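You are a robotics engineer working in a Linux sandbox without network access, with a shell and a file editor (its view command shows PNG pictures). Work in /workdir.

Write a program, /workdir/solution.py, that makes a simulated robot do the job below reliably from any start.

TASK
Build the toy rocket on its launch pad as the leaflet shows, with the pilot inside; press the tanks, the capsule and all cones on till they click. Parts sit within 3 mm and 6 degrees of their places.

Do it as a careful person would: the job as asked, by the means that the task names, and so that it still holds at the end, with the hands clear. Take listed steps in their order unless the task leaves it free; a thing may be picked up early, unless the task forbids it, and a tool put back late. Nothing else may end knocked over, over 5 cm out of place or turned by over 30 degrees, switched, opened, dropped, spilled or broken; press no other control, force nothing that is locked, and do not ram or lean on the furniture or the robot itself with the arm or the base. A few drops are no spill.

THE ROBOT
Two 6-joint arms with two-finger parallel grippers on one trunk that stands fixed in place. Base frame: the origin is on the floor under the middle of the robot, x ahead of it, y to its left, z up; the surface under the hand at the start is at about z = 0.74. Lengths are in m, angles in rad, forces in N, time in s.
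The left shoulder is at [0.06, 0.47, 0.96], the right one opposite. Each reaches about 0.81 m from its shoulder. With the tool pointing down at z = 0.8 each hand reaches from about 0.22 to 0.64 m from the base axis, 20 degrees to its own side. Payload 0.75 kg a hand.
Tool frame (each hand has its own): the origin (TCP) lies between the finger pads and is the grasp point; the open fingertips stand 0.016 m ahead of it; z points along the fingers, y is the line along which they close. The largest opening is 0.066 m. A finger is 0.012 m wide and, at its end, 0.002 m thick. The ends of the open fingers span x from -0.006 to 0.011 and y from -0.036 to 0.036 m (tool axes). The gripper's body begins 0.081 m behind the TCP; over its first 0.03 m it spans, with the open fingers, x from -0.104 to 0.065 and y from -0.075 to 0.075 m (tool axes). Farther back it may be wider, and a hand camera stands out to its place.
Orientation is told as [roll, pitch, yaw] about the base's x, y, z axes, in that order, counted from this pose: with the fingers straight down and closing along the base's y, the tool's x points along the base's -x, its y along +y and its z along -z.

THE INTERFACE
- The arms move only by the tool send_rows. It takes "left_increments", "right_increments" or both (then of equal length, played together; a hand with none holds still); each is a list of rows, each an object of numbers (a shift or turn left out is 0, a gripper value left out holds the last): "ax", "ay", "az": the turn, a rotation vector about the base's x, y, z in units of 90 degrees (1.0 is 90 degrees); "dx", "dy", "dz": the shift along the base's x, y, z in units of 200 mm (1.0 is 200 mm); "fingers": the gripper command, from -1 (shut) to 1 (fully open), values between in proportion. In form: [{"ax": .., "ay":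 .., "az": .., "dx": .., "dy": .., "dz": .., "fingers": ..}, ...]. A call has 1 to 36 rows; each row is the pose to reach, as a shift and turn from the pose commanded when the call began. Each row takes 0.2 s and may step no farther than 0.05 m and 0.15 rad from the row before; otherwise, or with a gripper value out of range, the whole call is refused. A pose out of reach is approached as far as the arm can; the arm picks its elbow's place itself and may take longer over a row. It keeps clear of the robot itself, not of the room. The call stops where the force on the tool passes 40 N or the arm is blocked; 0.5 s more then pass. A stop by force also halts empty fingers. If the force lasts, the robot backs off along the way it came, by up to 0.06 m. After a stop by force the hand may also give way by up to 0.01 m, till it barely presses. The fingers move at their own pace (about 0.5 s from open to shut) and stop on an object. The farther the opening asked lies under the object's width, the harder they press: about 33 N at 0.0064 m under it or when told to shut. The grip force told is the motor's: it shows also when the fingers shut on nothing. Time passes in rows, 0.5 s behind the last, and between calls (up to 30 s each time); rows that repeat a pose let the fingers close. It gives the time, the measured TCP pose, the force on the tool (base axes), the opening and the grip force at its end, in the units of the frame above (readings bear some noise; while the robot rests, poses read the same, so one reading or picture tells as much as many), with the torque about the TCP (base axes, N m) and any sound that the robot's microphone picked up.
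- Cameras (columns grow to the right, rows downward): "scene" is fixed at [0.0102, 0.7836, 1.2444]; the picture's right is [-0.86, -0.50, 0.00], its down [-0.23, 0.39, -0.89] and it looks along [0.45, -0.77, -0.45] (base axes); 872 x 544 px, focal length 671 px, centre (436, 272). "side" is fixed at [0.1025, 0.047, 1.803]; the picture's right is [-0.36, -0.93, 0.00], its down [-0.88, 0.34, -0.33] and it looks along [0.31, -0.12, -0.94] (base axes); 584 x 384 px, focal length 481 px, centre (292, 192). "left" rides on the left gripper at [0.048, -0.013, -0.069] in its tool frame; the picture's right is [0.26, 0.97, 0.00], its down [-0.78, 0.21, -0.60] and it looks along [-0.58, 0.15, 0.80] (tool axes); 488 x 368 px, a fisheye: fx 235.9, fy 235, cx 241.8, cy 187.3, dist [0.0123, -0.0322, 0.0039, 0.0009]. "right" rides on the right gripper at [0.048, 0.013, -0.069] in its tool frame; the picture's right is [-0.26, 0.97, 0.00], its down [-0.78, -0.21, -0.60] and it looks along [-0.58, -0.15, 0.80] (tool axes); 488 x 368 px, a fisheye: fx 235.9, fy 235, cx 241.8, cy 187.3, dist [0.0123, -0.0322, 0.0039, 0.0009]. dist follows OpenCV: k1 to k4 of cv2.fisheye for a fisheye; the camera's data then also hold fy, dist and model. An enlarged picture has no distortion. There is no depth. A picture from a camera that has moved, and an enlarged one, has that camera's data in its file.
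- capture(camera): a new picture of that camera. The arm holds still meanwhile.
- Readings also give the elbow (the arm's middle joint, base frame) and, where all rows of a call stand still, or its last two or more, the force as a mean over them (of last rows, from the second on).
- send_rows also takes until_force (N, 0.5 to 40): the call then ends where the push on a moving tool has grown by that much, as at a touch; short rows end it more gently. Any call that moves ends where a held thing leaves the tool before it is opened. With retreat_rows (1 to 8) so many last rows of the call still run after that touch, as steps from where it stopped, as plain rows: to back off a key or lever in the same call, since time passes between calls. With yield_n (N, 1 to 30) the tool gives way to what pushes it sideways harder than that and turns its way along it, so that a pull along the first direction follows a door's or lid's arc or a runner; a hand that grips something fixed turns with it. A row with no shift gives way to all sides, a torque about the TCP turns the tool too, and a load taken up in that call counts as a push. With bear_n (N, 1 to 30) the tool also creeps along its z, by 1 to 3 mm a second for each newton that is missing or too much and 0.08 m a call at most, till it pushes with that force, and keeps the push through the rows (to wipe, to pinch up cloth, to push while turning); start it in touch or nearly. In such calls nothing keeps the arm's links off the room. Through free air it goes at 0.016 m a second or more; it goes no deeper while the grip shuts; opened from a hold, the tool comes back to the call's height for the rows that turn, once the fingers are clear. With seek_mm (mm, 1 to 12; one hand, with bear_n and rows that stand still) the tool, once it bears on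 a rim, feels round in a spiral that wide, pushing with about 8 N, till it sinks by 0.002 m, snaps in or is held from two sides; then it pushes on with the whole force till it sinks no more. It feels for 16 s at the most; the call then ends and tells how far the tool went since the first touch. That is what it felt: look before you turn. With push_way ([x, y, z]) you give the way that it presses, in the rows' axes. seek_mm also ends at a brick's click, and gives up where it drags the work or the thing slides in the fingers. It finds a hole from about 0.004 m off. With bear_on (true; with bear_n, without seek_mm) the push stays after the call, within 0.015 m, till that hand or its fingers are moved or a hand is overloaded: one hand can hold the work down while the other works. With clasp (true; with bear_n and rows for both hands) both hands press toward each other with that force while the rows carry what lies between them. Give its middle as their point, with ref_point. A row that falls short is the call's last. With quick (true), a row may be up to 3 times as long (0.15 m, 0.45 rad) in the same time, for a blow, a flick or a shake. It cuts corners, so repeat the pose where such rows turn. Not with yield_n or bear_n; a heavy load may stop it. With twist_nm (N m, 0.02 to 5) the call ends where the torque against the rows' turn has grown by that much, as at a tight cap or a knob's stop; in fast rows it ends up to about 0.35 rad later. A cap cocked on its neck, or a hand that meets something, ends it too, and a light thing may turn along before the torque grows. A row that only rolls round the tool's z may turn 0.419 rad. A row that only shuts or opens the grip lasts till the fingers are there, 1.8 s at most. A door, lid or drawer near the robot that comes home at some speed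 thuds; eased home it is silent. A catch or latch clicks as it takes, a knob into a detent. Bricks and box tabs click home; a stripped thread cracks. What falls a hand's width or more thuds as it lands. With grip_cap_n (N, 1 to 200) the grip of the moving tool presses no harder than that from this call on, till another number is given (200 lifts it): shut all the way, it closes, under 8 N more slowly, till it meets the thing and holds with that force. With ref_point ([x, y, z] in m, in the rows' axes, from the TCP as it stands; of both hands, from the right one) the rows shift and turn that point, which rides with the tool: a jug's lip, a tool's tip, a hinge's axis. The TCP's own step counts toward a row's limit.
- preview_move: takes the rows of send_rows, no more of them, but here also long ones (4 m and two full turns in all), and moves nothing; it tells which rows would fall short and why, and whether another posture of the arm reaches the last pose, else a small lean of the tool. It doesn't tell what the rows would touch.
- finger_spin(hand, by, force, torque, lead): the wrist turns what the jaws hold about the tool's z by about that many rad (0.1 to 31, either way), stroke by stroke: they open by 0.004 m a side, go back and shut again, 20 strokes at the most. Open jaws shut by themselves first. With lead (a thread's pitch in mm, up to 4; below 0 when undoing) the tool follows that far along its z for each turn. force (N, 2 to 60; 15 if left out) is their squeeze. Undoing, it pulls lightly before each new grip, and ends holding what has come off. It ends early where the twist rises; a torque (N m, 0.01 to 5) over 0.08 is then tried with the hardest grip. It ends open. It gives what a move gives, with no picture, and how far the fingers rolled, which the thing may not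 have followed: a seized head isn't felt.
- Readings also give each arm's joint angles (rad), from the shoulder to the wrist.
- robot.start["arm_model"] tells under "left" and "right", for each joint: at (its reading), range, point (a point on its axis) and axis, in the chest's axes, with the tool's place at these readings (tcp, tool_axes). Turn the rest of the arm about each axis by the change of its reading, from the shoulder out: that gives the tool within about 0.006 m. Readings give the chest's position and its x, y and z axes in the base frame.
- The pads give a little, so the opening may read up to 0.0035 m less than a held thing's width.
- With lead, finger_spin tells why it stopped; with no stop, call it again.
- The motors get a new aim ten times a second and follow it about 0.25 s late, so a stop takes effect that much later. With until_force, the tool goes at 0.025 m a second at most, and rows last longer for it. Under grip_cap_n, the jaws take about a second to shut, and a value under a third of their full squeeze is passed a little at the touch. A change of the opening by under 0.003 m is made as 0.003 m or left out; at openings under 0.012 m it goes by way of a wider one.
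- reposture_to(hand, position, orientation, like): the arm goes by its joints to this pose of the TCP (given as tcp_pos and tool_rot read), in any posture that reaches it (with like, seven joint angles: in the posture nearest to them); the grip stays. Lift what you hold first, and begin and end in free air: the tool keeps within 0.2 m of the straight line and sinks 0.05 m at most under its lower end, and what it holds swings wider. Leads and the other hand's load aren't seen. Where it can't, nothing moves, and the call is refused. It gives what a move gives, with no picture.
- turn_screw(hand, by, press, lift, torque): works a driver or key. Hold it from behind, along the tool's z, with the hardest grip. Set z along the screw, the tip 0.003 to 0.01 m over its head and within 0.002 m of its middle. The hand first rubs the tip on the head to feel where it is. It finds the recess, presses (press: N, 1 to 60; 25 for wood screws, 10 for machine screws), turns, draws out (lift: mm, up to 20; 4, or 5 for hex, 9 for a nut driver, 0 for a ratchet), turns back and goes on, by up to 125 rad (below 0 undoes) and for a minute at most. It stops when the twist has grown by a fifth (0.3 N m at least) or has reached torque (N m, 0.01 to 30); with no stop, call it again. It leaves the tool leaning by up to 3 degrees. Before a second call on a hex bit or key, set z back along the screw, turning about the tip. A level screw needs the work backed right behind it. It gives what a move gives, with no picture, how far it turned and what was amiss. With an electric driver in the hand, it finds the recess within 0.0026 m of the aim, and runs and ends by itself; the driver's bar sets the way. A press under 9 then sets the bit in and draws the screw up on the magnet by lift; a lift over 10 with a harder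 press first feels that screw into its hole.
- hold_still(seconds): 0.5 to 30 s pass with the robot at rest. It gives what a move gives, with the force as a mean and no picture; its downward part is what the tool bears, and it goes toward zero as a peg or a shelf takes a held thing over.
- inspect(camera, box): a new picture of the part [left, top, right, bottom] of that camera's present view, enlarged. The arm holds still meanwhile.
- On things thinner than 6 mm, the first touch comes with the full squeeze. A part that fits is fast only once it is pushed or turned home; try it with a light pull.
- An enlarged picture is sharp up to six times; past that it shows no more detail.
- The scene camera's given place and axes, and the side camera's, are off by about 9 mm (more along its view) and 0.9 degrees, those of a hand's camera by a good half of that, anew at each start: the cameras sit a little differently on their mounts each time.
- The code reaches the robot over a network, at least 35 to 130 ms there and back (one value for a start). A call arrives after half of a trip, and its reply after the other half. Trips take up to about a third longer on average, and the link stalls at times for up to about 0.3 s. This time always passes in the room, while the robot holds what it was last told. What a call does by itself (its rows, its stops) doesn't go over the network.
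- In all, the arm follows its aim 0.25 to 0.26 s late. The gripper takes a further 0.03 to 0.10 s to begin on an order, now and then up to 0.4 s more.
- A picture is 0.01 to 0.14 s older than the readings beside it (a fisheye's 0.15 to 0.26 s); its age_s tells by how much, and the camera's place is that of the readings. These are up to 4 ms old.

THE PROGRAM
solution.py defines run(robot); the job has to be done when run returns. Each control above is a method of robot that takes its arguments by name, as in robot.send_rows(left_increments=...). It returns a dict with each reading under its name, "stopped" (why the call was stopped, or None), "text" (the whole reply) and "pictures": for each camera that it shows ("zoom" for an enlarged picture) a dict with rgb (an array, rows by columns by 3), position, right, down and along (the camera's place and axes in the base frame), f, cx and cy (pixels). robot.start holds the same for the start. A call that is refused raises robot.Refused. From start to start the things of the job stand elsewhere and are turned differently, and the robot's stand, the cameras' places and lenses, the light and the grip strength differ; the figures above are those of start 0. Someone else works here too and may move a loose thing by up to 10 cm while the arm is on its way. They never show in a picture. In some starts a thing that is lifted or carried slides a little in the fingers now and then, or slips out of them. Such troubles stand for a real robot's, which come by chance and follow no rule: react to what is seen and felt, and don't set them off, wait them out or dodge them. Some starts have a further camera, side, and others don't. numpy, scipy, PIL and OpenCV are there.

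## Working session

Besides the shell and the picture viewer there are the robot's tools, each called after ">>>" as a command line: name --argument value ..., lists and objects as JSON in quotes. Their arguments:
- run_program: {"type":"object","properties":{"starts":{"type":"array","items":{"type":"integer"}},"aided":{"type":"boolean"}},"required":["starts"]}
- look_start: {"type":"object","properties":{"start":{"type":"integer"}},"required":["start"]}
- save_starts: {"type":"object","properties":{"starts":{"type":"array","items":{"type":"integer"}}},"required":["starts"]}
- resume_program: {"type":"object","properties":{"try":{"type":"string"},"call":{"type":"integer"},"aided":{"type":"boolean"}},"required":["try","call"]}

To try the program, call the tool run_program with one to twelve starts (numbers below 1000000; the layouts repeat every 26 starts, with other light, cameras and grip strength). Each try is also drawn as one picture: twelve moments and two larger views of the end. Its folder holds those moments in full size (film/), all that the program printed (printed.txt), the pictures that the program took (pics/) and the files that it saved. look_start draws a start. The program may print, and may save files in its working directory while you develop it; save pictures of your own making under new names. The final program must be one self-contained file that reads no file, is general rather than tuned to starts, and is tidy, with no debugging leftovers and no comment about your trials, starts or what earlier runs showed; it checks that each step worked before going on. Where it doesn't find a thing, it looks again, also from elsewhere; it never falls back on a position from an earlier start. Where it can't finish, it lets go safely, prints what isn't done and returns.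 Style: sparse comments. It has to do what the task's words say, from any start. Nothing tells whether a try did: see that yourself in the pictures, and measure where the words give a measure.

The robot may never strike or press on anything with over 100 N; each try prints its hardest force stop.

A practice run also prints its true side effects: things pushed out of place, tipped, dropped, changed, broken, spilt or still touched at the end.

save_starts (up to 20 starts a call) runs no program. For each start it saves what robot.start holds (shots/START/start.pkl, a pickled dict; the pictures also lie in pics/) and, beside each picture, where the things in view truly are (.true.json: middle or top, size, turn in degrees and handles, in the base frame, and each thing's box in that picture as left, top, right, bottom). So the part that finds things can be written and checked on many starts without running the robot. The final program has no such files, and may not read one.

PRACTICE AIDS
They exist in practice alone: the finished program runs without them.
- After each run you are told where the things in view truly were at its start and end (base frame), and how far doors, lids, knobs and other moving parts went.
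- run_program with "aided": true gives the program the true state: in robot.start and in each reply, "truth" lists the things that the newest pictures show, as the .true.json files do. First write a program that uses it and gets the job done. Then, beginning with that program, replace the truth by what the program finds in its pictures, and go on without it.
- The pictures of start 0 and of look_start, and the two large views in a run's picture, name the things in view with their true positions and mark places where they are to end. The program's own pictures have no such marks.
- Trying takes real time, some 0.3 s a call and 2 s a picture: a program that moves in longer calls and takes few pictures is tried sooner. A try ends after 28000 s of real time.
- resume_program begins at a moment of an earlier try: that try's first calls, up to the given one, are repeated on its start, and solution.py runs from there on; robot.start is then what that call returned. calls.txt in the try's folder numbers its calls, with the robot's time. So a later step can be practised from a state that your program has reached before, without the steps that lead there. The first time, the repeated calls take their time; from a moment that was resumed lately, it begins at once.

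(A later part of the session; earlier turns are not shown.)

```bash
cd /workdir; sed -n 316,350p runs/042_start27/log.txt | cut -c1-260; echo; sed -n 36,82p runs/042_start43/log.txt | cut -c1-400; echo; sed -n 184,217p runs/042_start16/log.txt | cut -c1-400; sed -n 257,290p runs/042_start16/log.txt | cut -c1-500
```

```text
== capsule call 580 cpu 162 wall 1620 mem 305
     sight pilot 0.67 [-5.  -2.4 -2.4 -0.7  1.2  0. ]
     sight pilot 0.69 [-0.1  0.1  0.5 -0.5  0.2  0. ]
     sight pilot 0.68 [ 0.1 -0.1  1.5  0.3  0.  -0. ]
     miss [-0.9  0.1  1.1] False
     width 13.3 of 15
DROPPED ['pilot', 'here', 0.35] [0.5539 0.3615 0.7457] [0.548  0.3686 0.8225]
Trouble: dropped on purpose.
     fallen [(0.64, array([0.546, 0.369, 0.761]), 0), (0.72, array([0.546, 0.37 , 0.756]), 179), (0.72, array([0.546, 0.37 , 0.756]), 179), (0.73, array([0.546, 0.369, 0.755]), 178)]
     spare 0.0 0.015 usual 488.2 [[-0.763, 0.647, -0.001, 0.545], [0.647, 0.762, -0.013, 0.37], [-0.008, -0.011, -1.0, 0.772]]
     HOLD [0.    0.    0.007]
     sight pilot 0.85 [  1.6   0.7  -3.7   0.7 -19.3  -1.5]
     sight pilot 0.68 [ 0.5  0.3 -0.7  0.7 -2.3  0.3]
     sight pilot 0.46 [-2.6 -0.6 -2.3  2.3 -1.4  0.9]
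     miss [-2.4  0.9 -0.9] True
     sight pilot 0.47 [-0.1 -0.1  0.8  1.8 -2.3  0.6]
     miss [-1.   0.6  1. ] True
     sight pilot 0.14 [ 1.9  0.8  0.6 -0.7  0.2 -0.3]
Trouble: the pilot is not where it was.
     fallen [(0.64, array([0.546, 0.369, 0.761]), 0), (0.74, array([0.546, 0.369, 0.755]), 179), (0.74, array([0.546, 0.369, 0.755]), 179), (0.34, array([0.538, 0.368, 0.754]), 98)]
     spare 0.0 0.015 usual 489.8 [[-0.079, 0.997, 0.013, 0.545], [0.997, 0.079, 0.01, 0.369], [0.009, 0.013, -1.0, 0.772]]
     HOLD [0.    0.    0.007]
     sight pilot 0.85 [  1.6   1.1  -3.2   7.4 -17.7   0.3]
     sight pilot 0.60 [ 0.2  0.9  0.7 -0.1  0.1 -0. ]
     sight pilot 0.25 [-1.8 -0.8  4.1  1.9 -3.1  0.2]
Trouble: the pilot is not where it was.
     fallen [(0.64, array([0.546, 0.369, 0.761]), 0), (0.73, array([0.545, 0.369, 0.755]), 179), (0.73, array([0.545, 0.369, 0.755]), 179), (0.31, array([0.54 , 0.37 , 0.751]), 84)]
     spare 0.0 0.015 usual 488.8 [[0.591, 0.807, 0.004, 0.545], [0.806, -0.591, 0.01, 0.369], [0.01, -0.003, -1.0, 0.771]]
     HOLD [0.    0.    0.007]
     sight pilot 0.85 [  1.6   1.2  -2.6   3.4 -18.8   0.9]
     sight pilot 0.63 [0.4 0.8 0.4 0.1 0.2 0. ]
     sight pilot 0.27 [ 2.1  1.6 -3.5  0.1 -0.9 -0. ]
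Trouble: the pilot is not where it was.
     fallen [(0.64, array([0.546, 0.369, 0.761]), 0), (0.73, array([0.546, 0.37 , 0.756]), 179), (0.73, array([0.546, 0.37 , 0.756]), 179), (0.72, array([0.545, 0.369, 0.755]), 179)]
     spare 0.0 0.015 usual 488.7 [[0.614, 0.789, 0.002, 0.546], [0.789, -0.614, -0.011, 0.37], [-0.007, 0.009, -1.0, 0.772]]

     sight tail 0.76 [-0.4  0.   0.1 -0.1 -0.   0. ]
     sunk [-1.1 -1.   1.5]
     width 51.2 of 52
DROPPED ['tail', 'here', 0.15] [0.3489 0.2534 0.7466] [0.3514 0.2498 0.8386]
Trouble: dropped on purpose.
     fallen [(0.7, array([0.348, 0.246, 0.772]), 0), (0.44, array([0.636, 0.255, 0.772]), 0), (0.46, array([0.636, 0.204, 0.772]), 0), (0.43, array([0.675, 0.252, 0.772]), 0), (0.74, array([0.349, 0.247, 0.767]), 168), (0.75, array([0.349, 0.247, 0.767]), 168), (0.52, array([0.633, 0.186, 0.781]), 78)]
     spare 0.1 0.052000000000000005 usual 331.2 [[0.108, 0.994, 0.025, 0.348], [0.974, -0.11, 0.2, 0.241], [0.201, 0.003, -0.98, 0.794]]
     HOLD [0.    0.    0.024]
     sight tail 0.76 [-1.3 -0.3  0.7 -0.4 -0.  -0.4]
     sight tail 0.78 [-0.   0.   0.1  0.2  0.   0. ]
     miss [ 0.9 -0.3  0.2] True
     sight tail 0.78 [-0.3  0.1  0.2  0.1 -0.1  0. ]
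     sunk [ 0.1 -2.2 -1.3]
     width 51.5 of 52
     sight tail 0.75 [-1.   0.1  0.6 -0.6 -3.1 -1.4]
     meeting [ 0.3164 -0.0264  0.976 ] 51 clash [0.0] [ -69.   40.  108.  155.   86. -113.] [ 45.  20.  79.  33.  72. 101.]
     sight tail 0.52 [-1.4  0.8  2.8 -0.2  0.7  1.1]
     sight tail 0.50 [ 0.5  0.4  0.3  0.  -0.1  0. ]
     miss [ 0.1 -0.5  0.3] True
     sight tail 0.49 [0.6 0.9 1.1 0.  0.1 0. ]
     sunk [-1.5 -1.5  0.1]
     width 51.2 of 52
       0.57 0.71 [-4.2  0.7 36.5 -0.3 -0.  -0.5] [0.3 1.6 2. ]
       0.56 0.70 [ 2.4 -1.5 31.  -0.4 -0.1  0. ] [-0.9  0.6  8.4]
       0.55 0.71 [ 0.6 -1.7 31.  -0.5 -0.  -0. ] [-2.4  0.2  8.9]
       0.56 0.70 [-0.7 -2.7 31.  -0.2 -0.  -0.6] [-0.4  0.5 12.5]
       0.57 0.71 [-1.2 -3.3 31.  -0.1  0.  -0.1] [-0.3  0.7 16. ]
       0.55 0.71 [ 0.4 -1.  31.  -0.1  0.2  0.2] [ 0.3  0.6 17.5]
     enter
       0.57 0.71 [ 0.4 -2.6 31.   0.5  0.2  0.1] [-2.7 -2.8 19.7]
     wiggle
       0.56 0.71 [ 0.3 -3.1 31.  -0.1  0.3  0.3] [ 1.   1.3 12.4]
     wiggle
       0.54 0.71 [ 0.5 -3.1 31.  -0.2  0.3  0.4] [ 0.6  1.7 13.7]
       0.57 0.72 [-0.4  3.  31.2  1.1  0.4 -0.4] [-2.  -0.3 10.7]
       0.57 0.71 [ 1.  -2.1 31.  -0.2  0.   0.2] [-3.  -1.7 16.4]
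       0.56 0.71 [-0.2 -3.  31.  -0.1  0.   0. ] [-4.  -1.8 18.2]
       0.56 0.71 [-1.3 -1.8 31.1  0.7  0.  -0.5] [-1.7 -0.6 19.2]
       0.57 0.71 [-1.  -1.9 31.1  1.1  0.3 -0.8] [-0.7  1.  20.4]
       0.55 0.71 [-0.2  0.  31.  -0.1  0.  -0.2] [-2.3 -1.8 23.7]
     enter
       0.34 0.68 [-0.3 -0.7 21.4 -1.2 -0.5 -6.2] [-3.5 -2.1 22.7]
Trouble: the tail and the rocket do not show as they should.
       0.34 0.71 [-5.2  5.8 27.7  0.9  0.9 27.6] [0.8 1.8 3.2]
Trouble: the tail and the rocket do not show as they should.
     fallen [(0.47, array([0.648, 0.249, 0.772]), 0), (0.41, array([0.639, 0.201, 0.772]), 0), (0.4, array([0.627, 0.252, 0.772]), 0), (0.43, array([0.672, 0.252, 0.772]), 0), (0.61, array([0.642, 0.25 , 0.77 ]), 78), (0.52, array([0.643, 0.198, 0.772]), 91), (0.61, array([0.642, 0.25 , 0.77 ]), 78)]
     spare 22.5 0.052000000000000005 usual 247.2 [[0.825, 0.525, 0.211, 0.636], [0.06, 0.289, -0.955, 0.275], [-0.563, 0.801, 0.207, 0.764]]

     miss [-0.4  1.4 -1.1] False
     width 50.8 of 52
DROPPED ['yoke', 'here', 0.2] [ 0.562  -0.3203  0.7617] [ 0.5615 -0.3228  0.835 ]
Trouble: dropped on purpose.
     fallen [(0.66, array([ 0.561, -0.324,  0.763]), 0), (0.32, array([ 0.261, -0.222,  0.763]), 0), (0.15, array([ 0.255, -0.306,  0.763]), 0), (0.35, array([ 0.246, -0.243,  0.763]), 0), (0.74, array([ 0.561, -0.324,  0.766]), 169), (0.74, array([ 0.561, -0.324,  0.766]), 12), (0.21, array([ 0.255, -0.271,  0.782]), 85)]
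     spare 0.2 0.052000000000000005 usual 528.8 [[-0.045, -0.996, 0.08, 0.561], [-0.981, 0.059, 0.183, -0.325], [-0.187, -0.07, -0.98, 0.769]]
     HOLD [0.    0.    0.004]
     sight yoke 0.79 [ 0.6  0.4  1.7  0.2 -0.1  0.1]
     sight yoke 0.77 [ 0.3  0.1  0.  -0.  -0.1 -0. ]
     miss [-0.6 -1.  -0.8] True
     sight yoke 0.75 [ 0.  -0.1  0.5 -0.1 -0.2 -0.1]
     sunk [ 2.1 -1.   1.3]
     sight yoke 0.76 [-0.2  0.1 -0.2 -0.  -0.  -0. ]
     miss [-1.  -1.2 -0.1] False
     width 50.8 of 52
     sight yoke 0.74 [ 0.8  0.3  0.7 -0.5 -1.   1.4]
     meeting [0.3269 0.0384 0.989 ] 58 clash [0.0] [  58.   44.  104.  160.   92. -106.] [ -47.   17.   84.  -28.   66. -113.]
     sight yoke 0.75 [ 1.3 -2.2 -1.8 -0.1  0.3  0.2]
     sight yoke 0.75 [ 0.2 -0.   0.2 -0.1 -0.  -0. ]
     miss [-1.  -0.3  0.2] True
     sight yoke 0.72 [ 0.3 -0.1 -0.4 -0.1  0.  -0.1]
     sunk [-0.7  1.1 -0.3]
     width 50.8 of 52
       0.71 0.05 [-0.8  7.5 24.9  1.9  1.   1. ] [ 1.1 -0.8  3. ]
Trouble: the yoke and the rocket do not show as they should.
     pad found 0.66 [-19.  41.  -6.   2.  -0.  -8.]
       0.79 0.58 [-0.8  0.9 30.3 -0.1  0.4 -0.6] [ 0.9 -0.9  2.8]
       0.76 0.58 [ 0.2  0.3 20.4 -0.1 -0.1  0.4] [ 2.  -0.8  3.1]
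     enter
       0.72 0.60 [ 0.  -0.5 10.1 -0.2 -0.2  0.3] [ 1.2 -1.2  3.4]
     down
       0.68 0.55 [ 0.8 -0.5  1.7 -0.4 -0.6  0.3] [-1.2  0.6  6.1]
     check [ 0.3 -0.  -0.2  0.2 -0.3  0.4] 0.66 0.67
== yoke call 430 cpu 132 wall 1214 mem 281
     sight oxygen 0.70 [-1.   0.7 -0.8 -0.2  1.3  0. ]
     sight oxygen 0.72 [ 0.1 -0.3  0.1 -0.1  0.1  0. ]
     miss [ 0.4 -1.  -1.7] True
     sight oxygen 0.74 [-0.1  0.2  0.3  0.   0.   0. ]
     sunk [ 0.7 -1.6 -2.3]
     width 50.5 of 52
DROPPED ['oxygen', 'here', 0.2] [0.6001 0.3755 0.7467] [0.5955 0.3798 0.8167]
Trouble: dropped on purpose.
     fallen [(0.59, array([0.6  , 0.381, 0.766]), 0), (0.2, array([0.348, 0.174, 0.766]), 0), (0.18, array([0.345, 0.153, 0.766]), 0), (0.34, array([0.609, 0.402, 0.766]), 0), (0.59, array([0.598, 0.379, 0.768]), 2), (0.58, array([0.598, 0.38 , 0.768]), 2), (0.65, array([0.607, 0.385, 0.759]), 134)]
     spare 0.7 0.052000000000000005 usual 455.8 [[-0.26, -0.818, 0.514, 0.593], [-0.728, 0.515, 0.452, 0.375], [-0.635, -0.256, -0.729, 0.776]]
     HOLD [0.    0.    0.017]
     sight oxygen 0.61 [  1.5   3.4   3.  -12.8   1.9   5.1]
     sight oxygen 0.44 [ 0.1  0.4 -0.8  0.2  0.3  0.2]
     sight oxygen 0.40 [ 0.1  0.2  0.2 -0.3  0.2 -0.1]
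     miss [-1.3 -0.8  0.9] True
     sight oxygen 0.35 [-0.9 -0.3  1.8  1.9 -7.8 -2. ]
     sunk [1.9 1.4 1.9]
     width 50.5 of 52
     sight oxygen 0.46 [  4.7   0.6  -0.2 -19.9  33.1  -0.4]
     meeting [ 0.3334 -0.0372  1.0539] 24 clash [0.0] [ -50.   59.   65. -142.  111.  -99.] [ 52.   2.  95.  21.  42. -33.]
     sight oxygen 0.67 [-0.7  3.  -2.3 -1.2  1.8  0.7]
     sight oxygen 0.65 [ 0.2  0.1 -0.5 -0.1  0.3  0.1]
     sight oxygen 0.66 [ 0.  -0.  -0.4 -0.  -0.1 -0. ]
     miss [ 0.2 -1.3  0.1] True
     sight oxygen 0.67 [ 0.5 -0.2 -1.3  0.   0.2  0.1]
     sunk [-0.3 -3.3 -2. ]
     width 50.7 of 52
       0.63 0.10 [-17.6  -8.6  65.1  -1.    1.3   0.7] [0.1 0.8 2.5]
Trouble: the oxygen and the rocket do not show as they should.
     pad found 0.68 [-13.  16.  16.  -1.   1. -44.]
       0.66 0.63 [ 1.8 -2.5 48.7  0.4  0.3  0.1] [-0.8  0.1  2.6]
       0.69 0.62 [-0.2  0.5 26.3 -0.   0.   0.1] [0.6 2.3 2.3]
       0.68 0.58 [-1.5  0.5 20.4  0.9 -0.4  0.5] [1.1 2.9 7.6]
       0.67 0.56 [-0.5 -0.7 20.  -0.2 -0.3  0. ] [ 0.3  1.  10.3]
```

```bash
cd /workdir; cat src/d_vision.py; cat src/c_models.py; cat dev/t_fall8.py; cat ov.py
```

```text
# ---------------------------------------------------------------- pictures and model fitting

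def ramp(x, lo, hi):
    return np.clip((x - lo) / (hi - lo), 0, 1)


def colour_maps(rgb):
    """For each colour of the kit, how well each pixel agrees with it (0 to 1)."""
    top, low = rgb.max(2), rgb.min(2)
    sat = (top - low) / (top + 10)
    hue = cv2.cvtColor(rgb, cv2.COLOR_RGB2HSV)[..., 0]

    def tint(middle, half, soft, least):
        return ramp(np.abs(wrap(hue - middle, 360)), half + soft, half) * ramp(sat, least - 0.15, least)

    pale = ramp(sat, 0.42, 0.25)
    black = np.maximum(ramp(top, 45, 25), ramp(top, 130, 60) * pale)
    red = np.maximum(tint(0, 10, 7, 0.5), tint(2, 9, 4, 0.24) * ramp(top, 80, 120))
    return np.stack([np.ones_like(top), tint(50, 9, 6, 0.35), tint(18, 8, 6, 0.62), red,
                     tint(225, 20, 15, 0.42), tint(125, 40, 15, 0.42), pale * ramp(top, 35, 70),
                     pale * ramp(top, 235, 200), black, tint(30, 8, 7, 0.35) * ramp(sat, 0.85, 0.7), black], 2)


class View:
    """A picture with its lens. Poses handed to it are in the camera's frame."""

    def __init__(self, picture, gain=1.0):
        self.picture = picture
        self.rgb = cv2.GaussianBlur(picture["rgb"].astype(np.float32), (0, 0), 0.7) * np.float32(gain)
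        self.size = np.array(self.rgb.shape[1::-1])
        self.f = np.array([picture["f"], picture.get("fy", picture["f"])])
        self.centre = np.array([picture["cx"], picture["cy"]]) - 0.5
        self.dist = picture.get("dist")
        self.colours = (255 * colour_maps(self.rgb)).astype(np.uint8)
        self.told = pose(ortho(np.array([picture[k] for k in ("right", "down", "along")]).T), picture["position"])

    def bend(self, t):
        return t * np.polyval(np.r_[self.dist[::-1], 1], t * t)

    def project(self, P):
        if self.dist is None:
            return P[:, :2] / np.maximum(P[:, 2:], 1e-4) * self.f + self.centre
        r = np.hypot(P[:, 0], P[:, 1]) + 1e-12
        return P[:, :2] * (self.bend(np.minimum(np.arctan2(r, P[:, 2]), 1.6)) / r)[:, None] * self.f + self.centre

    def rays(self, uv):
        xy = (np.asarray(uv, float) - self.centre) / self.f
        if self.dist is None:
            return unit(np.c_[xy, np.ones(len(xy))])
        r = np.linalg.norm(xy, axis=1) + 1e-12
        table = np.linspace(0, 1.6, 400)
        t = np.interp(r, self.bend(table), table)
        return np.c_[xy * (np.sin(t) / r)[:, None], np.cos(t)]

    def inside(self, uv, margin=0):
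        good = ((uv >= margin) & (uv <= self.size - 1 - margin)).all(-1)
        if self.dist is not None:
            good &= np.linalg.norm(uv - self.centre, axis=-1) < 1.02 * self.f[0] - margin
        return good

    def sample(self, uv):
        uv = uv.astype(np.float32)
        return cv2.remap(self.rgb, uv[..., 0], uv[..., 1], cv2.INTER_LINEAR, borderMode=cv2.BORDER_REPLICATE)

    def agrees(self, uv, colour, beside):
        """How well these pixels show a colour; the unknown background is taken to differ from a hue beside it."""
        u, v = np.moveaxis(np.clip(np.round(uv), 0, self.size - 1).astype(int), -1, 0)
        behind = (colour == NOTHING) & (beside <= GREEN)
        return self.colours[v, u, colour] / 255 - 0.7 * behind * self.colours[v, u, beside] / 255

    def tint(self, colour):
        return self.colours[..., colour] / np.float32(255)


def cast(bodies, rays):
    """Distance and colour of the first of the (shape, pose) bodies on each ray."""
    depth, colour = np.full(len(rays), np.inf), np.zeros(len(rays), int)
    for shape, T in bodies:
        t, c = shape.cast(-T[:3, 3] @ T[:3, :3], rays @ T[:3, :3])
        nearer = t < depth
        depth[nearer], colour[nearer] = t[nearer], c[nearer]
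    return depth, colour


class Outline:
    """The edge points of a body that a view should show, with the colours on their two sides."""

    def __init__(self, view, shape, T, others=(), pixels=7.0):
        self.view = view
        middle = apply(T, shape.middle)
        near = view.project(np.array([middle, middle + norm(middle) * 0.01 * unit(np.cross(middle, [0, 1, 0.1]))]))
        self.scale = max(norm(near[1] - near[0]), 0.5) / (norm(middle) * 0.01)
        P, D = shape.edges(-T[:3, 3] @ T[:3, :3], max(pixels / self.scale, shape.radius / 70))
        X = apply(T, P)
        uv = view.project(X)
        tangent = view.project(X + 1e-5 * D @ T[:3, :3].T) - uv
        i = np.flatnonzero(view.inside(uv, 4) & (X[:, 2] > 0.005)
                           & (np.linalg.norm(tangent, axis=1) > 0.25e-5 * self.scale))
        normal = unit(tangent[i])[:, ::-1] * [1, -1]
        rays = view.rays(np.vstack([uv[i] + s * normal for s in (-0.3, 0.3, -2.5, 2.5)]))
        depth, colour = (a.reshape(4, -1) for a in cast([(shape, T), *others], rays))
        behind = depth[:2] - np.linalg.norm(X[i], axis=1)
        slack = 0.25 * MM + 1.2 / self.scale
        seen = behind.max(0) > -slack
        seen &= ~((colour[2:] == FINGER).any(0) & (colour[2:] == BLACK).any(0))
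        self.points, self.uv, self.normal, self.sides = P[i[seen]], uv[i[seen]], normal[seen], colour[2:, seen]
        self.strong = self.sides[0] != self.sides[1]
        self.weight = np.where(self.strong, 1.0, 0.4)
        alike = (self.normal @ self.normal.T) ** 2 @ self.weight / max(self.weight.sum(), 1)
        self.weight *= np.clip(0.5 / (alike + 1e-6), 1, 4)

    def scan(self, reach):
        """For each point and each whole offset along its normal: edge strength and likeness."""
        view = self.view
        s = np.arange(-reach - 3, reach + 4)
        uv = self.uv[:, None] + s[None, :, None] * self.normal[:, None]
        across = 1.5 * (self.normal[:, ::-1] * [1, -1])[:, None]
        rgb = (view.sample(uv - across) + view.sample(uv) + view.sample(uv + across)) / 3
        slope = np.linalg.norm(rgb[:, 2:] - rgb[:, :-2], axis=2)
        contrast = (slope / (rgb[:, 1:-1].mean(2) + 40))[:, 2:-2]
        a, b = self.sides[..., None]
        fits = view.agrees(uv[:, :-6], a, b) * view.agrees(uv[:, 6:], b, a)
        likeness = contrast ** 2 / (contrast ** 2 + 0.12 ** 2) * (0.1 + 0.9 * fits) * view.inside(uv[:, 3:-3], 1)
        return slope[:, 1:-1], likeness

    def candidates(self, reach):
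        """The sub-pixel offsets of the edges near each point, with their likeness."""
        slope, likeness = self.scan(reach)
        a, b, c = slope[:, :-2], slope[:, 1:-1], slope[:, 2:]
        peak = (b > a) & (b >= c)
        offset = np.arange(-reach, reach + 1) + np.where(peak, 0.5 * (a - c) / np.minimum(a - 2 * b + c, -1e-6), 0)
        return offset, likeness * peak * (b / (b.max(1, keepdims=True) + 1e-6)) ** 0.3

    def offsets(self, T):
        """How far the points have moved along their normals at pose T, and the rates of that."""
        X = apply(T, self.points)
        uv = self.view.project(X)
        rate = np.stack([((self.view.project(X + 1e-6 * e) - uv) * self.normal).sum(1) for e in np.eye(3)], 1) * 1e6
        return ((uv - self.uv) * self.normal).sum(1), np.c_[rate, np.cross(X - T[:3, 3], rate)]


def blend(offset, likeness, moved, sigma):
    """The likely edge offset from each point and how much to trust it."""
    d = offset - moved[:, None]
    w = likeness * np.exp(-0.5 * (d / sigma) ** 2)
    total = w.sum(1)
    return (w * d).sum(1) / (total + 1e-9), total / (total + 0.15)


def spread(T, shift, tilt, spin):
    """The stiffness of a belief in pose T: its uncertainty in place, across its axis and about it."""
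    K = np.zeros((6, 6))
    K[:3, :3] = np.eye(3) / shift ** 2
    K[3:, 3:] = np.eye(3) / tilt ** 2 + np.outer(T[:3, 2], T[:3, 2]) * (spin ** -2 - tilt ** -2)
    return K


class Fit:
    """A body's pose refined against its edges in views (view, frame to camera, other bodies)."""

    def __init__(self, shape, T, views, belief, stiffness, reaches=(16, 8, 4, 3)):
        self.info = stiffness
        for reach in reaches:
            sets = []
            for view, C, others in views:
                line = Outline(view, shape, C @ T, [(s, C @ P) for s, P in others], 7.0 if reach > 4 else 5.0)
                if len(line.points) >= 5:
                    sets.append((line, C, *line.candidates(reach)))
            for sigma in np.geomspace(reach * 0.5, max(0.7, reach * 0.15), 5):
                H, g = stiffness.copy(), stiffness @ gap(belief, T)
                for line, C, offset, likeness in sets:
                    moved, J = line.offsets(C @ T)
                    J = np.c_[J[:, :3] @ C[:3, :3], J[:, 3:] @ C[:3, :3]]
                    error, trust = blend(offset, likeness, moved, sigma)
                    w = trust * line.weight / (1.5 * sigma) ** 2
                    H += J.T @ (J * w[:, None])
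                    g += J.T @ (w * error)
                T = nudged(T, np.linalg.solve(H, g))
                self.info = H
        self.T = T
        self.points = np.vstack([np.zeros((0, 3))] + [s[0].points for s in sets])
        self.weight = np.concatenate([[]] + [s[0].weight for s in sets])
        self.strong = np.concatenate([[]] + [s[0].strong for s in sets]) > 0
        self.trust = np.concatenate([[]] + [blend(offset, likeness, line.offsets(C @ T)[0], 1.0)[1]
                                            for line, C, offset, likeness in sets])
        self.count, self.score = self.weight.sum(), self.share(self.weight > 0)

    def share(self, chosen):
        """How well the chosen edge points are borne out by the pictures."""
        return float(self.weight[chosen] @ self.trust[chosen] / max(self.weight[chosen].sum(), 10))


def best_shifts(view, shape, T, others, reach, count=1):
    """The turns of the line of sight, within reach (rad), at which a body best fits the picture."""
    line = Outline(view, shape, T, others)
    if line.strong.sum() < 8:
        return []
    middle = apply(T, shape.middle)
    pixels = reach * norm(middle) * line.scale
    size = shape.radius * line.scale
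    cell = max(1.0, min(size / 25, 6.0), pixels / 45)
    small = cv2.resize(view.rgb, None, fx=1 / cell, fy=1 / cell, interpolation=cv2.INTER_AREA)
    tints = np.dstack([cv2.resize(view.tint(k), small.shape[1::-1], interpolation=cv2.INTER_AREA)
                       for k in range(view.colours.shape[2])])
    n = int(np.ceil(pixels / cell))
    m = n + 5
    small = np.pad(small, ((m, m), (m, m), (0, 0)), "edge")
    tints = np.pad(tints, ((m, m), (m, m), (0, 0)), constant_values=0.5)
    total = np.zeros((2 * n + 1, 2 * n + 1), np.float32)
    chosen = np.flatnonzero(line.strong)
    for i in chosen[::len(chosen) // 150 + 1]:
        ends = np.round((line.uv[i] + 0.5) / cell - 0.5 + np.outer([-1.6, 1.6], line.normal[i])).astype(int) + m
        a, b = (np.s_[v - n:v + n + 1, u - n:u + n + 1] for u, v in ends)
        contrast = np.linalg.norm(small[a] - small[b], axis=2) / ((small[a] + small[b]).mean(2) / 2 + 40)
        fits = tints[a][..., line.sides[0, i]] * tints[b][..., line.sides[1, i]]
        total += line.weight[i] * contrast / (contrast + 0.25) * (0.1 + 0.9 * fits)
    y, x = np.mgrid[-n:n + 1, -n:n + 1]
    total = cv2.GaussianBlur(total, (0, 0), 0.8) * (1 - 0.15 * (x * x + y * y) / n ** 2)
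    found = []
    for _ in range(count):
        v, u = np.unravel_index(total.argmax(), total.shape)
        uv = view.project(middle[None]) + cell * np.array([u - n, v - n])
        found.append(swing(unit(middle), view.rays(uv)[0]))
        total[np.hypot(x + n - u, y + n - v) < max(3, 0.2 * size / cell)] = 0
    return found



# ---------------------------------------------------------------- the kit and the gripper

def stud(r, z0, z1, colour):
    return [(r, z0, colour), (r, z1 - 1.5, colour), (r - 1.5, z1, colour), (0, z1, colour)]


def square(half, z):
    return [(x * half, y * half, z) for x in (-1, 1) for y in (-1, 1)]


def arc(r, a0, a1, n, x=0.0):
    return [(x + r * np.cos(a), r * np.sin(a)) for a in np.linspace(a0, a1, n)]


def ogive(r, top, tip):
    curve = [(tip + (r - tip) * (1 - 0.48 * s - 0.52 * s ** 3.1), 10 + (top - 10) * s, RED)
             for s in np.linspace(0, 1, 8)]
    return Shape(Lathe([(0, 0, RED), (r, 0, RED), *curve, (0, top, RED)]))


def slotted_drum():
    a = np.arcsin(2.35 / 26)
    slot = [(21.4, -2.35), (21.4, -4.7), (16.5, -4.7), (16.5, 4.7), (21.4, 4.7), (21.4, 2.35)]
    quarter = np.array(slot + arc(26, a, np.pi / 2 - a, 9))
    return np.vstack([quarter @ rot([0, 0, (k + 0.5) * np.pi / 2])[:2, :2].T for k in range(4)])


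def yoke_outline():
    half = arc(13, -np.pi / 2, np.pi / 2, 11, 41) + arc(26, np.pi / 6, 5 * np.pi / 6, 14)
    holes = [arc(r, 0, 2 * np.pi, n, x)[:-1] for r, n, x in ((11.5, 21, 0), (6.6, 15, -41), (6.6, 15, 41))]
    return [half + [(-x, -y) for x, y in half], *holes]


def slab(outline, half, colour):
    return Hull([(x, y, z) for x, z in outline for y in (-half, half)], colour)


SHAPES = {
    "pad": Shape(Hull([(x, y, z) for x, y in arc(80, np.pi / 6, 11 * np.pi / 6, 6) for z in (6, 16)], YELLOW),
                 Lathe([(11, 16, GREY), (11, 36, GREY), (0, 36, GREY)]),
                 Hull(square(8, 36) + square(8, 54) + square(6.5, 57), GREY),
                 *[Lathe(stud(5, 16, 30, GREY), (x, 0)) for x in (-41, 41)]),
    "bell": Shape(Lathe([(12.5, 0, BLACK), (22, 0, BLACK), (17, 11, BLACK), (17, 20, BLACK), (12.5, 20, BLACK),
                         (12.5, 0, BLACK)])),
    "tail": Shape(Plate([slotted_drum()], 0, 44, WHITE), Lathe(stud(11, 44, 54, WHITE))),
    "fin": Shape(Hull([(x, y, z) for x in (0, 4) for y in (-4.4, 4.4) for z in (24.5, 62)]
                      + [(x, y, 22) for x in (1.2, 2.8) for y in (-2.4, 2.4)], RED),
                 slab([(3.5, 27), (3.5, 62), (10, 62), (10, 27)], 2, RED),
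                 slab([(9.99, 62), (43, 24), (43, 0), (33, 0), (9.99, 27)], 2, RED)),
    "fuel": Shape(Lathe([(0, 0, ORANGE), (26, 0, ORANGE), (26, 40, ORANGE), *stud(11, 40, 56, ORANGE)])),
    "booster": Shape(Lathe([(0, 0, WHITE), (13, 0, WHITE), (13, 10, BLACK), (13, 16, WHITE), (13, 84, RED),
                            (13, 96, WHITE), (13, 104, WHITE), *stud(6, 104, 119, WHITE)])),
    "yoke": Shape(Plate(yoke_outline(), 0, 6, BLACK)),
    "cone": ogive(13, 30.1, 1.5),
    "oxygen": Shape(Lathe([(0, 0, WHITE), (26, 0, WHITE), (26, 12, BLUE), (26, 20, WHITE), (26, 32, WHITE),
                           *stud(11, 32, 42, WHITE)])),
    "adapter": Shape(Lathe([(0, 0, BLACK), (26, 0, BLACK), (26, 11, BLACK), (19, 20, BLACK),
                            *stud(11, 20, 30, BLACK)])),
    "capsule": Shape(Lathe([(0, 0, BLUE), (19, 0, BLUE), (19, 14.8, WHITE), (19, 20.8, BLUE), (19, 26, BLUE),
                            (11, 26, BLUE), (11, 33.3, BLUE), (10.3, 34, BLUE), (9, 34, BLUE), (9, 13, BLUE),
                            (0, 13, BLUE)])),
    "pilot": Shape(Lathe([(0, 0, GREEN), (7.7, 0, GREEN), (7.7, 16.2, GREEN), (5.1, 19.2, GREEN), (7.65, 21.8, GREEN),
                          (7.65, 23.2, WOOD), (7.65, 27.3, GREEN), (7.65, 28.4, GREEN), (4.1, 31.6, GREEN),
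                          (0, 31.6, GREEN)])),
    "nose": ogive(19, 42.3, 1.8),
}


def fingers(width):
    """The two fingers in the tool's frame at this opening."""
    solids = []
    for side in (-1, 1):
        def solid(outline):
            return Hull([(x, side * (width / MM / 2 + y), z) for x, z in outline
                         for y in (-0.33 + 0.094 * (16 - z), min(0.18 + 0.428 * (16 - z), 25))], FINGER)

        solids += [solid([(-2, 16), (8.8, 16), (20.6, -42), (23.5, -56), (-26.2, -56), (-21.5, -42)]),
                   solid([(20, -40), (27, -45), (27, -51), (8, -58)]),
                   solid([(-12.6, -56.5), (23.8, -56.5), (23.8, -81), (-12.6, -81)])]
    return Shape(*solids)
from t_fall import *
from multiprocessing import Pool
def tours(run):
    # groups of four whole pictures taken after the first exploration
    fs=sorted((f for f in glob.glob(f'/workdir/runs/{run}/pics/*.json') if 'zoom' not in f),key=lambda f:int(os.path.basename(f).split('_')[0]))
    fs=[f for f in fs if int(os.path.basename(f).split('_')[0])>60]
    return fs
def one(a):
    run,name,n=a
    v,fits,_=reload_view(run,n); shape=SHAPES[name]; T=fits[name]
    t=time.time(); f=tumbled([(v,v.C,[v.hand])],shape,T,(28,14))
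    return f'{run} {n} {time.time()-t:.0f}s {f.score:.2f} {f.count:.0f} {apply(f.T,shape.middle).round(3)} {lean(f.T)/DEG:.0f}'
def two(a):
    run,name,side,ck,files=a
    job=load(f'/workdir/runs/{run}/ck_{ck}.pkl'); arm=job.arms[side]; vs=[]
    for f in files:
        pic=json.load(open(f)); pic['rgb']=cv2.imread(f[:-4]+'png')[...,::-1].copy()
        v=View(pic,arm.gain); v.q=arm.chain.inverse(v.told@inv(arm.mount)); v.arm,v.width=arm,OPEN; vs.append(arm.placed(v))
    kind=KINDS[name]
    for p in job.loose: p.lost=p.kind is kind
    import io,contextlib
    o=io.StringIO(); t=time.time()
    with contextlib.redirect_stdout(o): job.search(arm,vs,[kind],True)
    return f'{run} {os.path.basename(files[0])} {time.time()-t:.0f}s '+str([(p.middle().round(3).tolist(),round(lean(p.T)/DEG)) for p in job.loose if p.kind is kind])+' '+o.getvalue().strip().replace('array','')[:0]
if __name__=='__main__':
    jobs=[]
    for run,name,side,tag in (('041_start22','pilot','left','capsule'),('041_start16','pilot','left','capsule'),('041_start18','pilot','left','capsule'),('034_start19','pilot','left','capsule'),('041_start5','cone','right','yoke'),('040_start0','fin','right','tail'),('040_start10','fin','right','tail'),('040_start3','fin','right','tail'),('040_start2','fin','right','tail'),('040_start21','fin','right','tail')):
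        ck=[int(l.split()[3]) for l in open(f'/workdir/runs/{run}/log.txt') if l.startswith('== '+tag)][-1]
        P=load(f'/workdir/runs/{run}/ck_{ck}.pkl')
        first=max(int(os.path.basename(f).split('_')[0]) for f in glob.glob(f'/workdir/runs/{run}/pics/*zoom.json') if int(os.path.basename(f).split('_')[0])<=ck+20)
        fs=[f for f in tours(run) if f.endswith(side+'.json') and int(os.path.basename(f).split('_')[0])>ck+20]
        for k in range(0,min(len(fs)-3,4),4): jobs.append((run,name,side,ck,fs[k:k+4]))
    with Pool(2) as p:
        for r in p.map(one,[('041_start22','pilot',n) for n in (572,583,594,607,609,626)]+[('034_start19','pilot',n) for n in (637,650,663)]): print(r)
        for r in p.map(two,jobs): print(r)
import sys,glob,os
from mont import mont
run,a,b=sys.argv[1],int(sys.argv[2]),int(sys.argv[3]); cols=int(sys.argv[4]) if len(sys.argv)>4 else 4
fs=[f for f in sorted(glob.glob(f'/workdir/runs/{run}/ov/*.jpg')) if a<=int(os.path.basename(f)[:4])<=b]
print(len(fs)); mont(fs,cols,'/workdir/v/'+(sys.argv[5] if len(sys.argv)>5 else 'a')+'.png',min(1,1500/cols/732))
```

```bash
cd /workdir; ls runs/042_start20/film runs/042_start20/pics | head -80; cat mont.py
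```

```text
runs/042_start20/film:
00_0s.png
01_23s.png
02_46s.png
03_100s.png
04_128s.png
05_164s.png
06_229s.png
07_326s.png
08_421s.png
09_598s.png
10_730s.png
11_884s.png

runs/042_start20/pics:
000_left.json
000_left.png
000_right.json
000_right.png
000_scene.json
000_scene.png
000_side.json
000_side.png
005_left.json
005_left.png
006_left.json
006_left.png
007_zoom.json
007_zoom.png
009_left.json
009_left.png
010_zoom.json
010_zoom.png
013_left.json
013_left.png
014_zoom.json
014_zoom.png
016_left.json
016_left.png
017_zoom.json
017_zoom.png
021_left.json
021_left.png
022_zoom.json
022_zoom.png
026_right.json
026_right.png
027_right.json
027_right.png
028_zoom.json
028_zoom.png
030_right.json
030_right.png
031_zoom.json
031_zoom.png
034_right.json
034_right.png
035_zoom.json
035_zoom.png
037_right.json
037_right.png
038_zoom.json
038_zoom.png
041_right.json
041_right.png
045_zoom.json
045_zoom.png
047_zoom.json
047_zoom.png
056_zoom.json
056_zoom.png
060_zoom.json
060_zoom.png
064_zoom.json
064_zoom.png
066_zoom.json
066_zoom.png
071_zoom.json
071_zoom.png
074_zoom.json
import sys, cv2, numpy as np
def mont(files,cols,out,scale=1.0):
    ims=[cv2.imread(f) if isinstance(f,str) else f for f in files]
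    ims=[cv2.resize(i,None,fx=scale,fy=scale,interpolation=cv2.INTER_AREA if scale<1 else cv2.INTER_CUBIC) for i in ims]
    h=max(i.shape[0] for i in ims); w=max(i.shape[1] for i in ims)
    rows=(len(ims)+cols-1)//cols
    M=np.zeros((rows*h,cols*w,3),np.uint8)
    for k,i in enumerate(ims):
        r,c=divmod(k,cols); M[r*h:r*h+i.shape[0],c*w:c*w+i.shape[1]]=i
    cv2.imwrite(out,M)
if __name__=='__main__':
    mont(sys.argv[4:],int(sys.argv[2]),sys.argv[1],float(sys.argv[3]))
```

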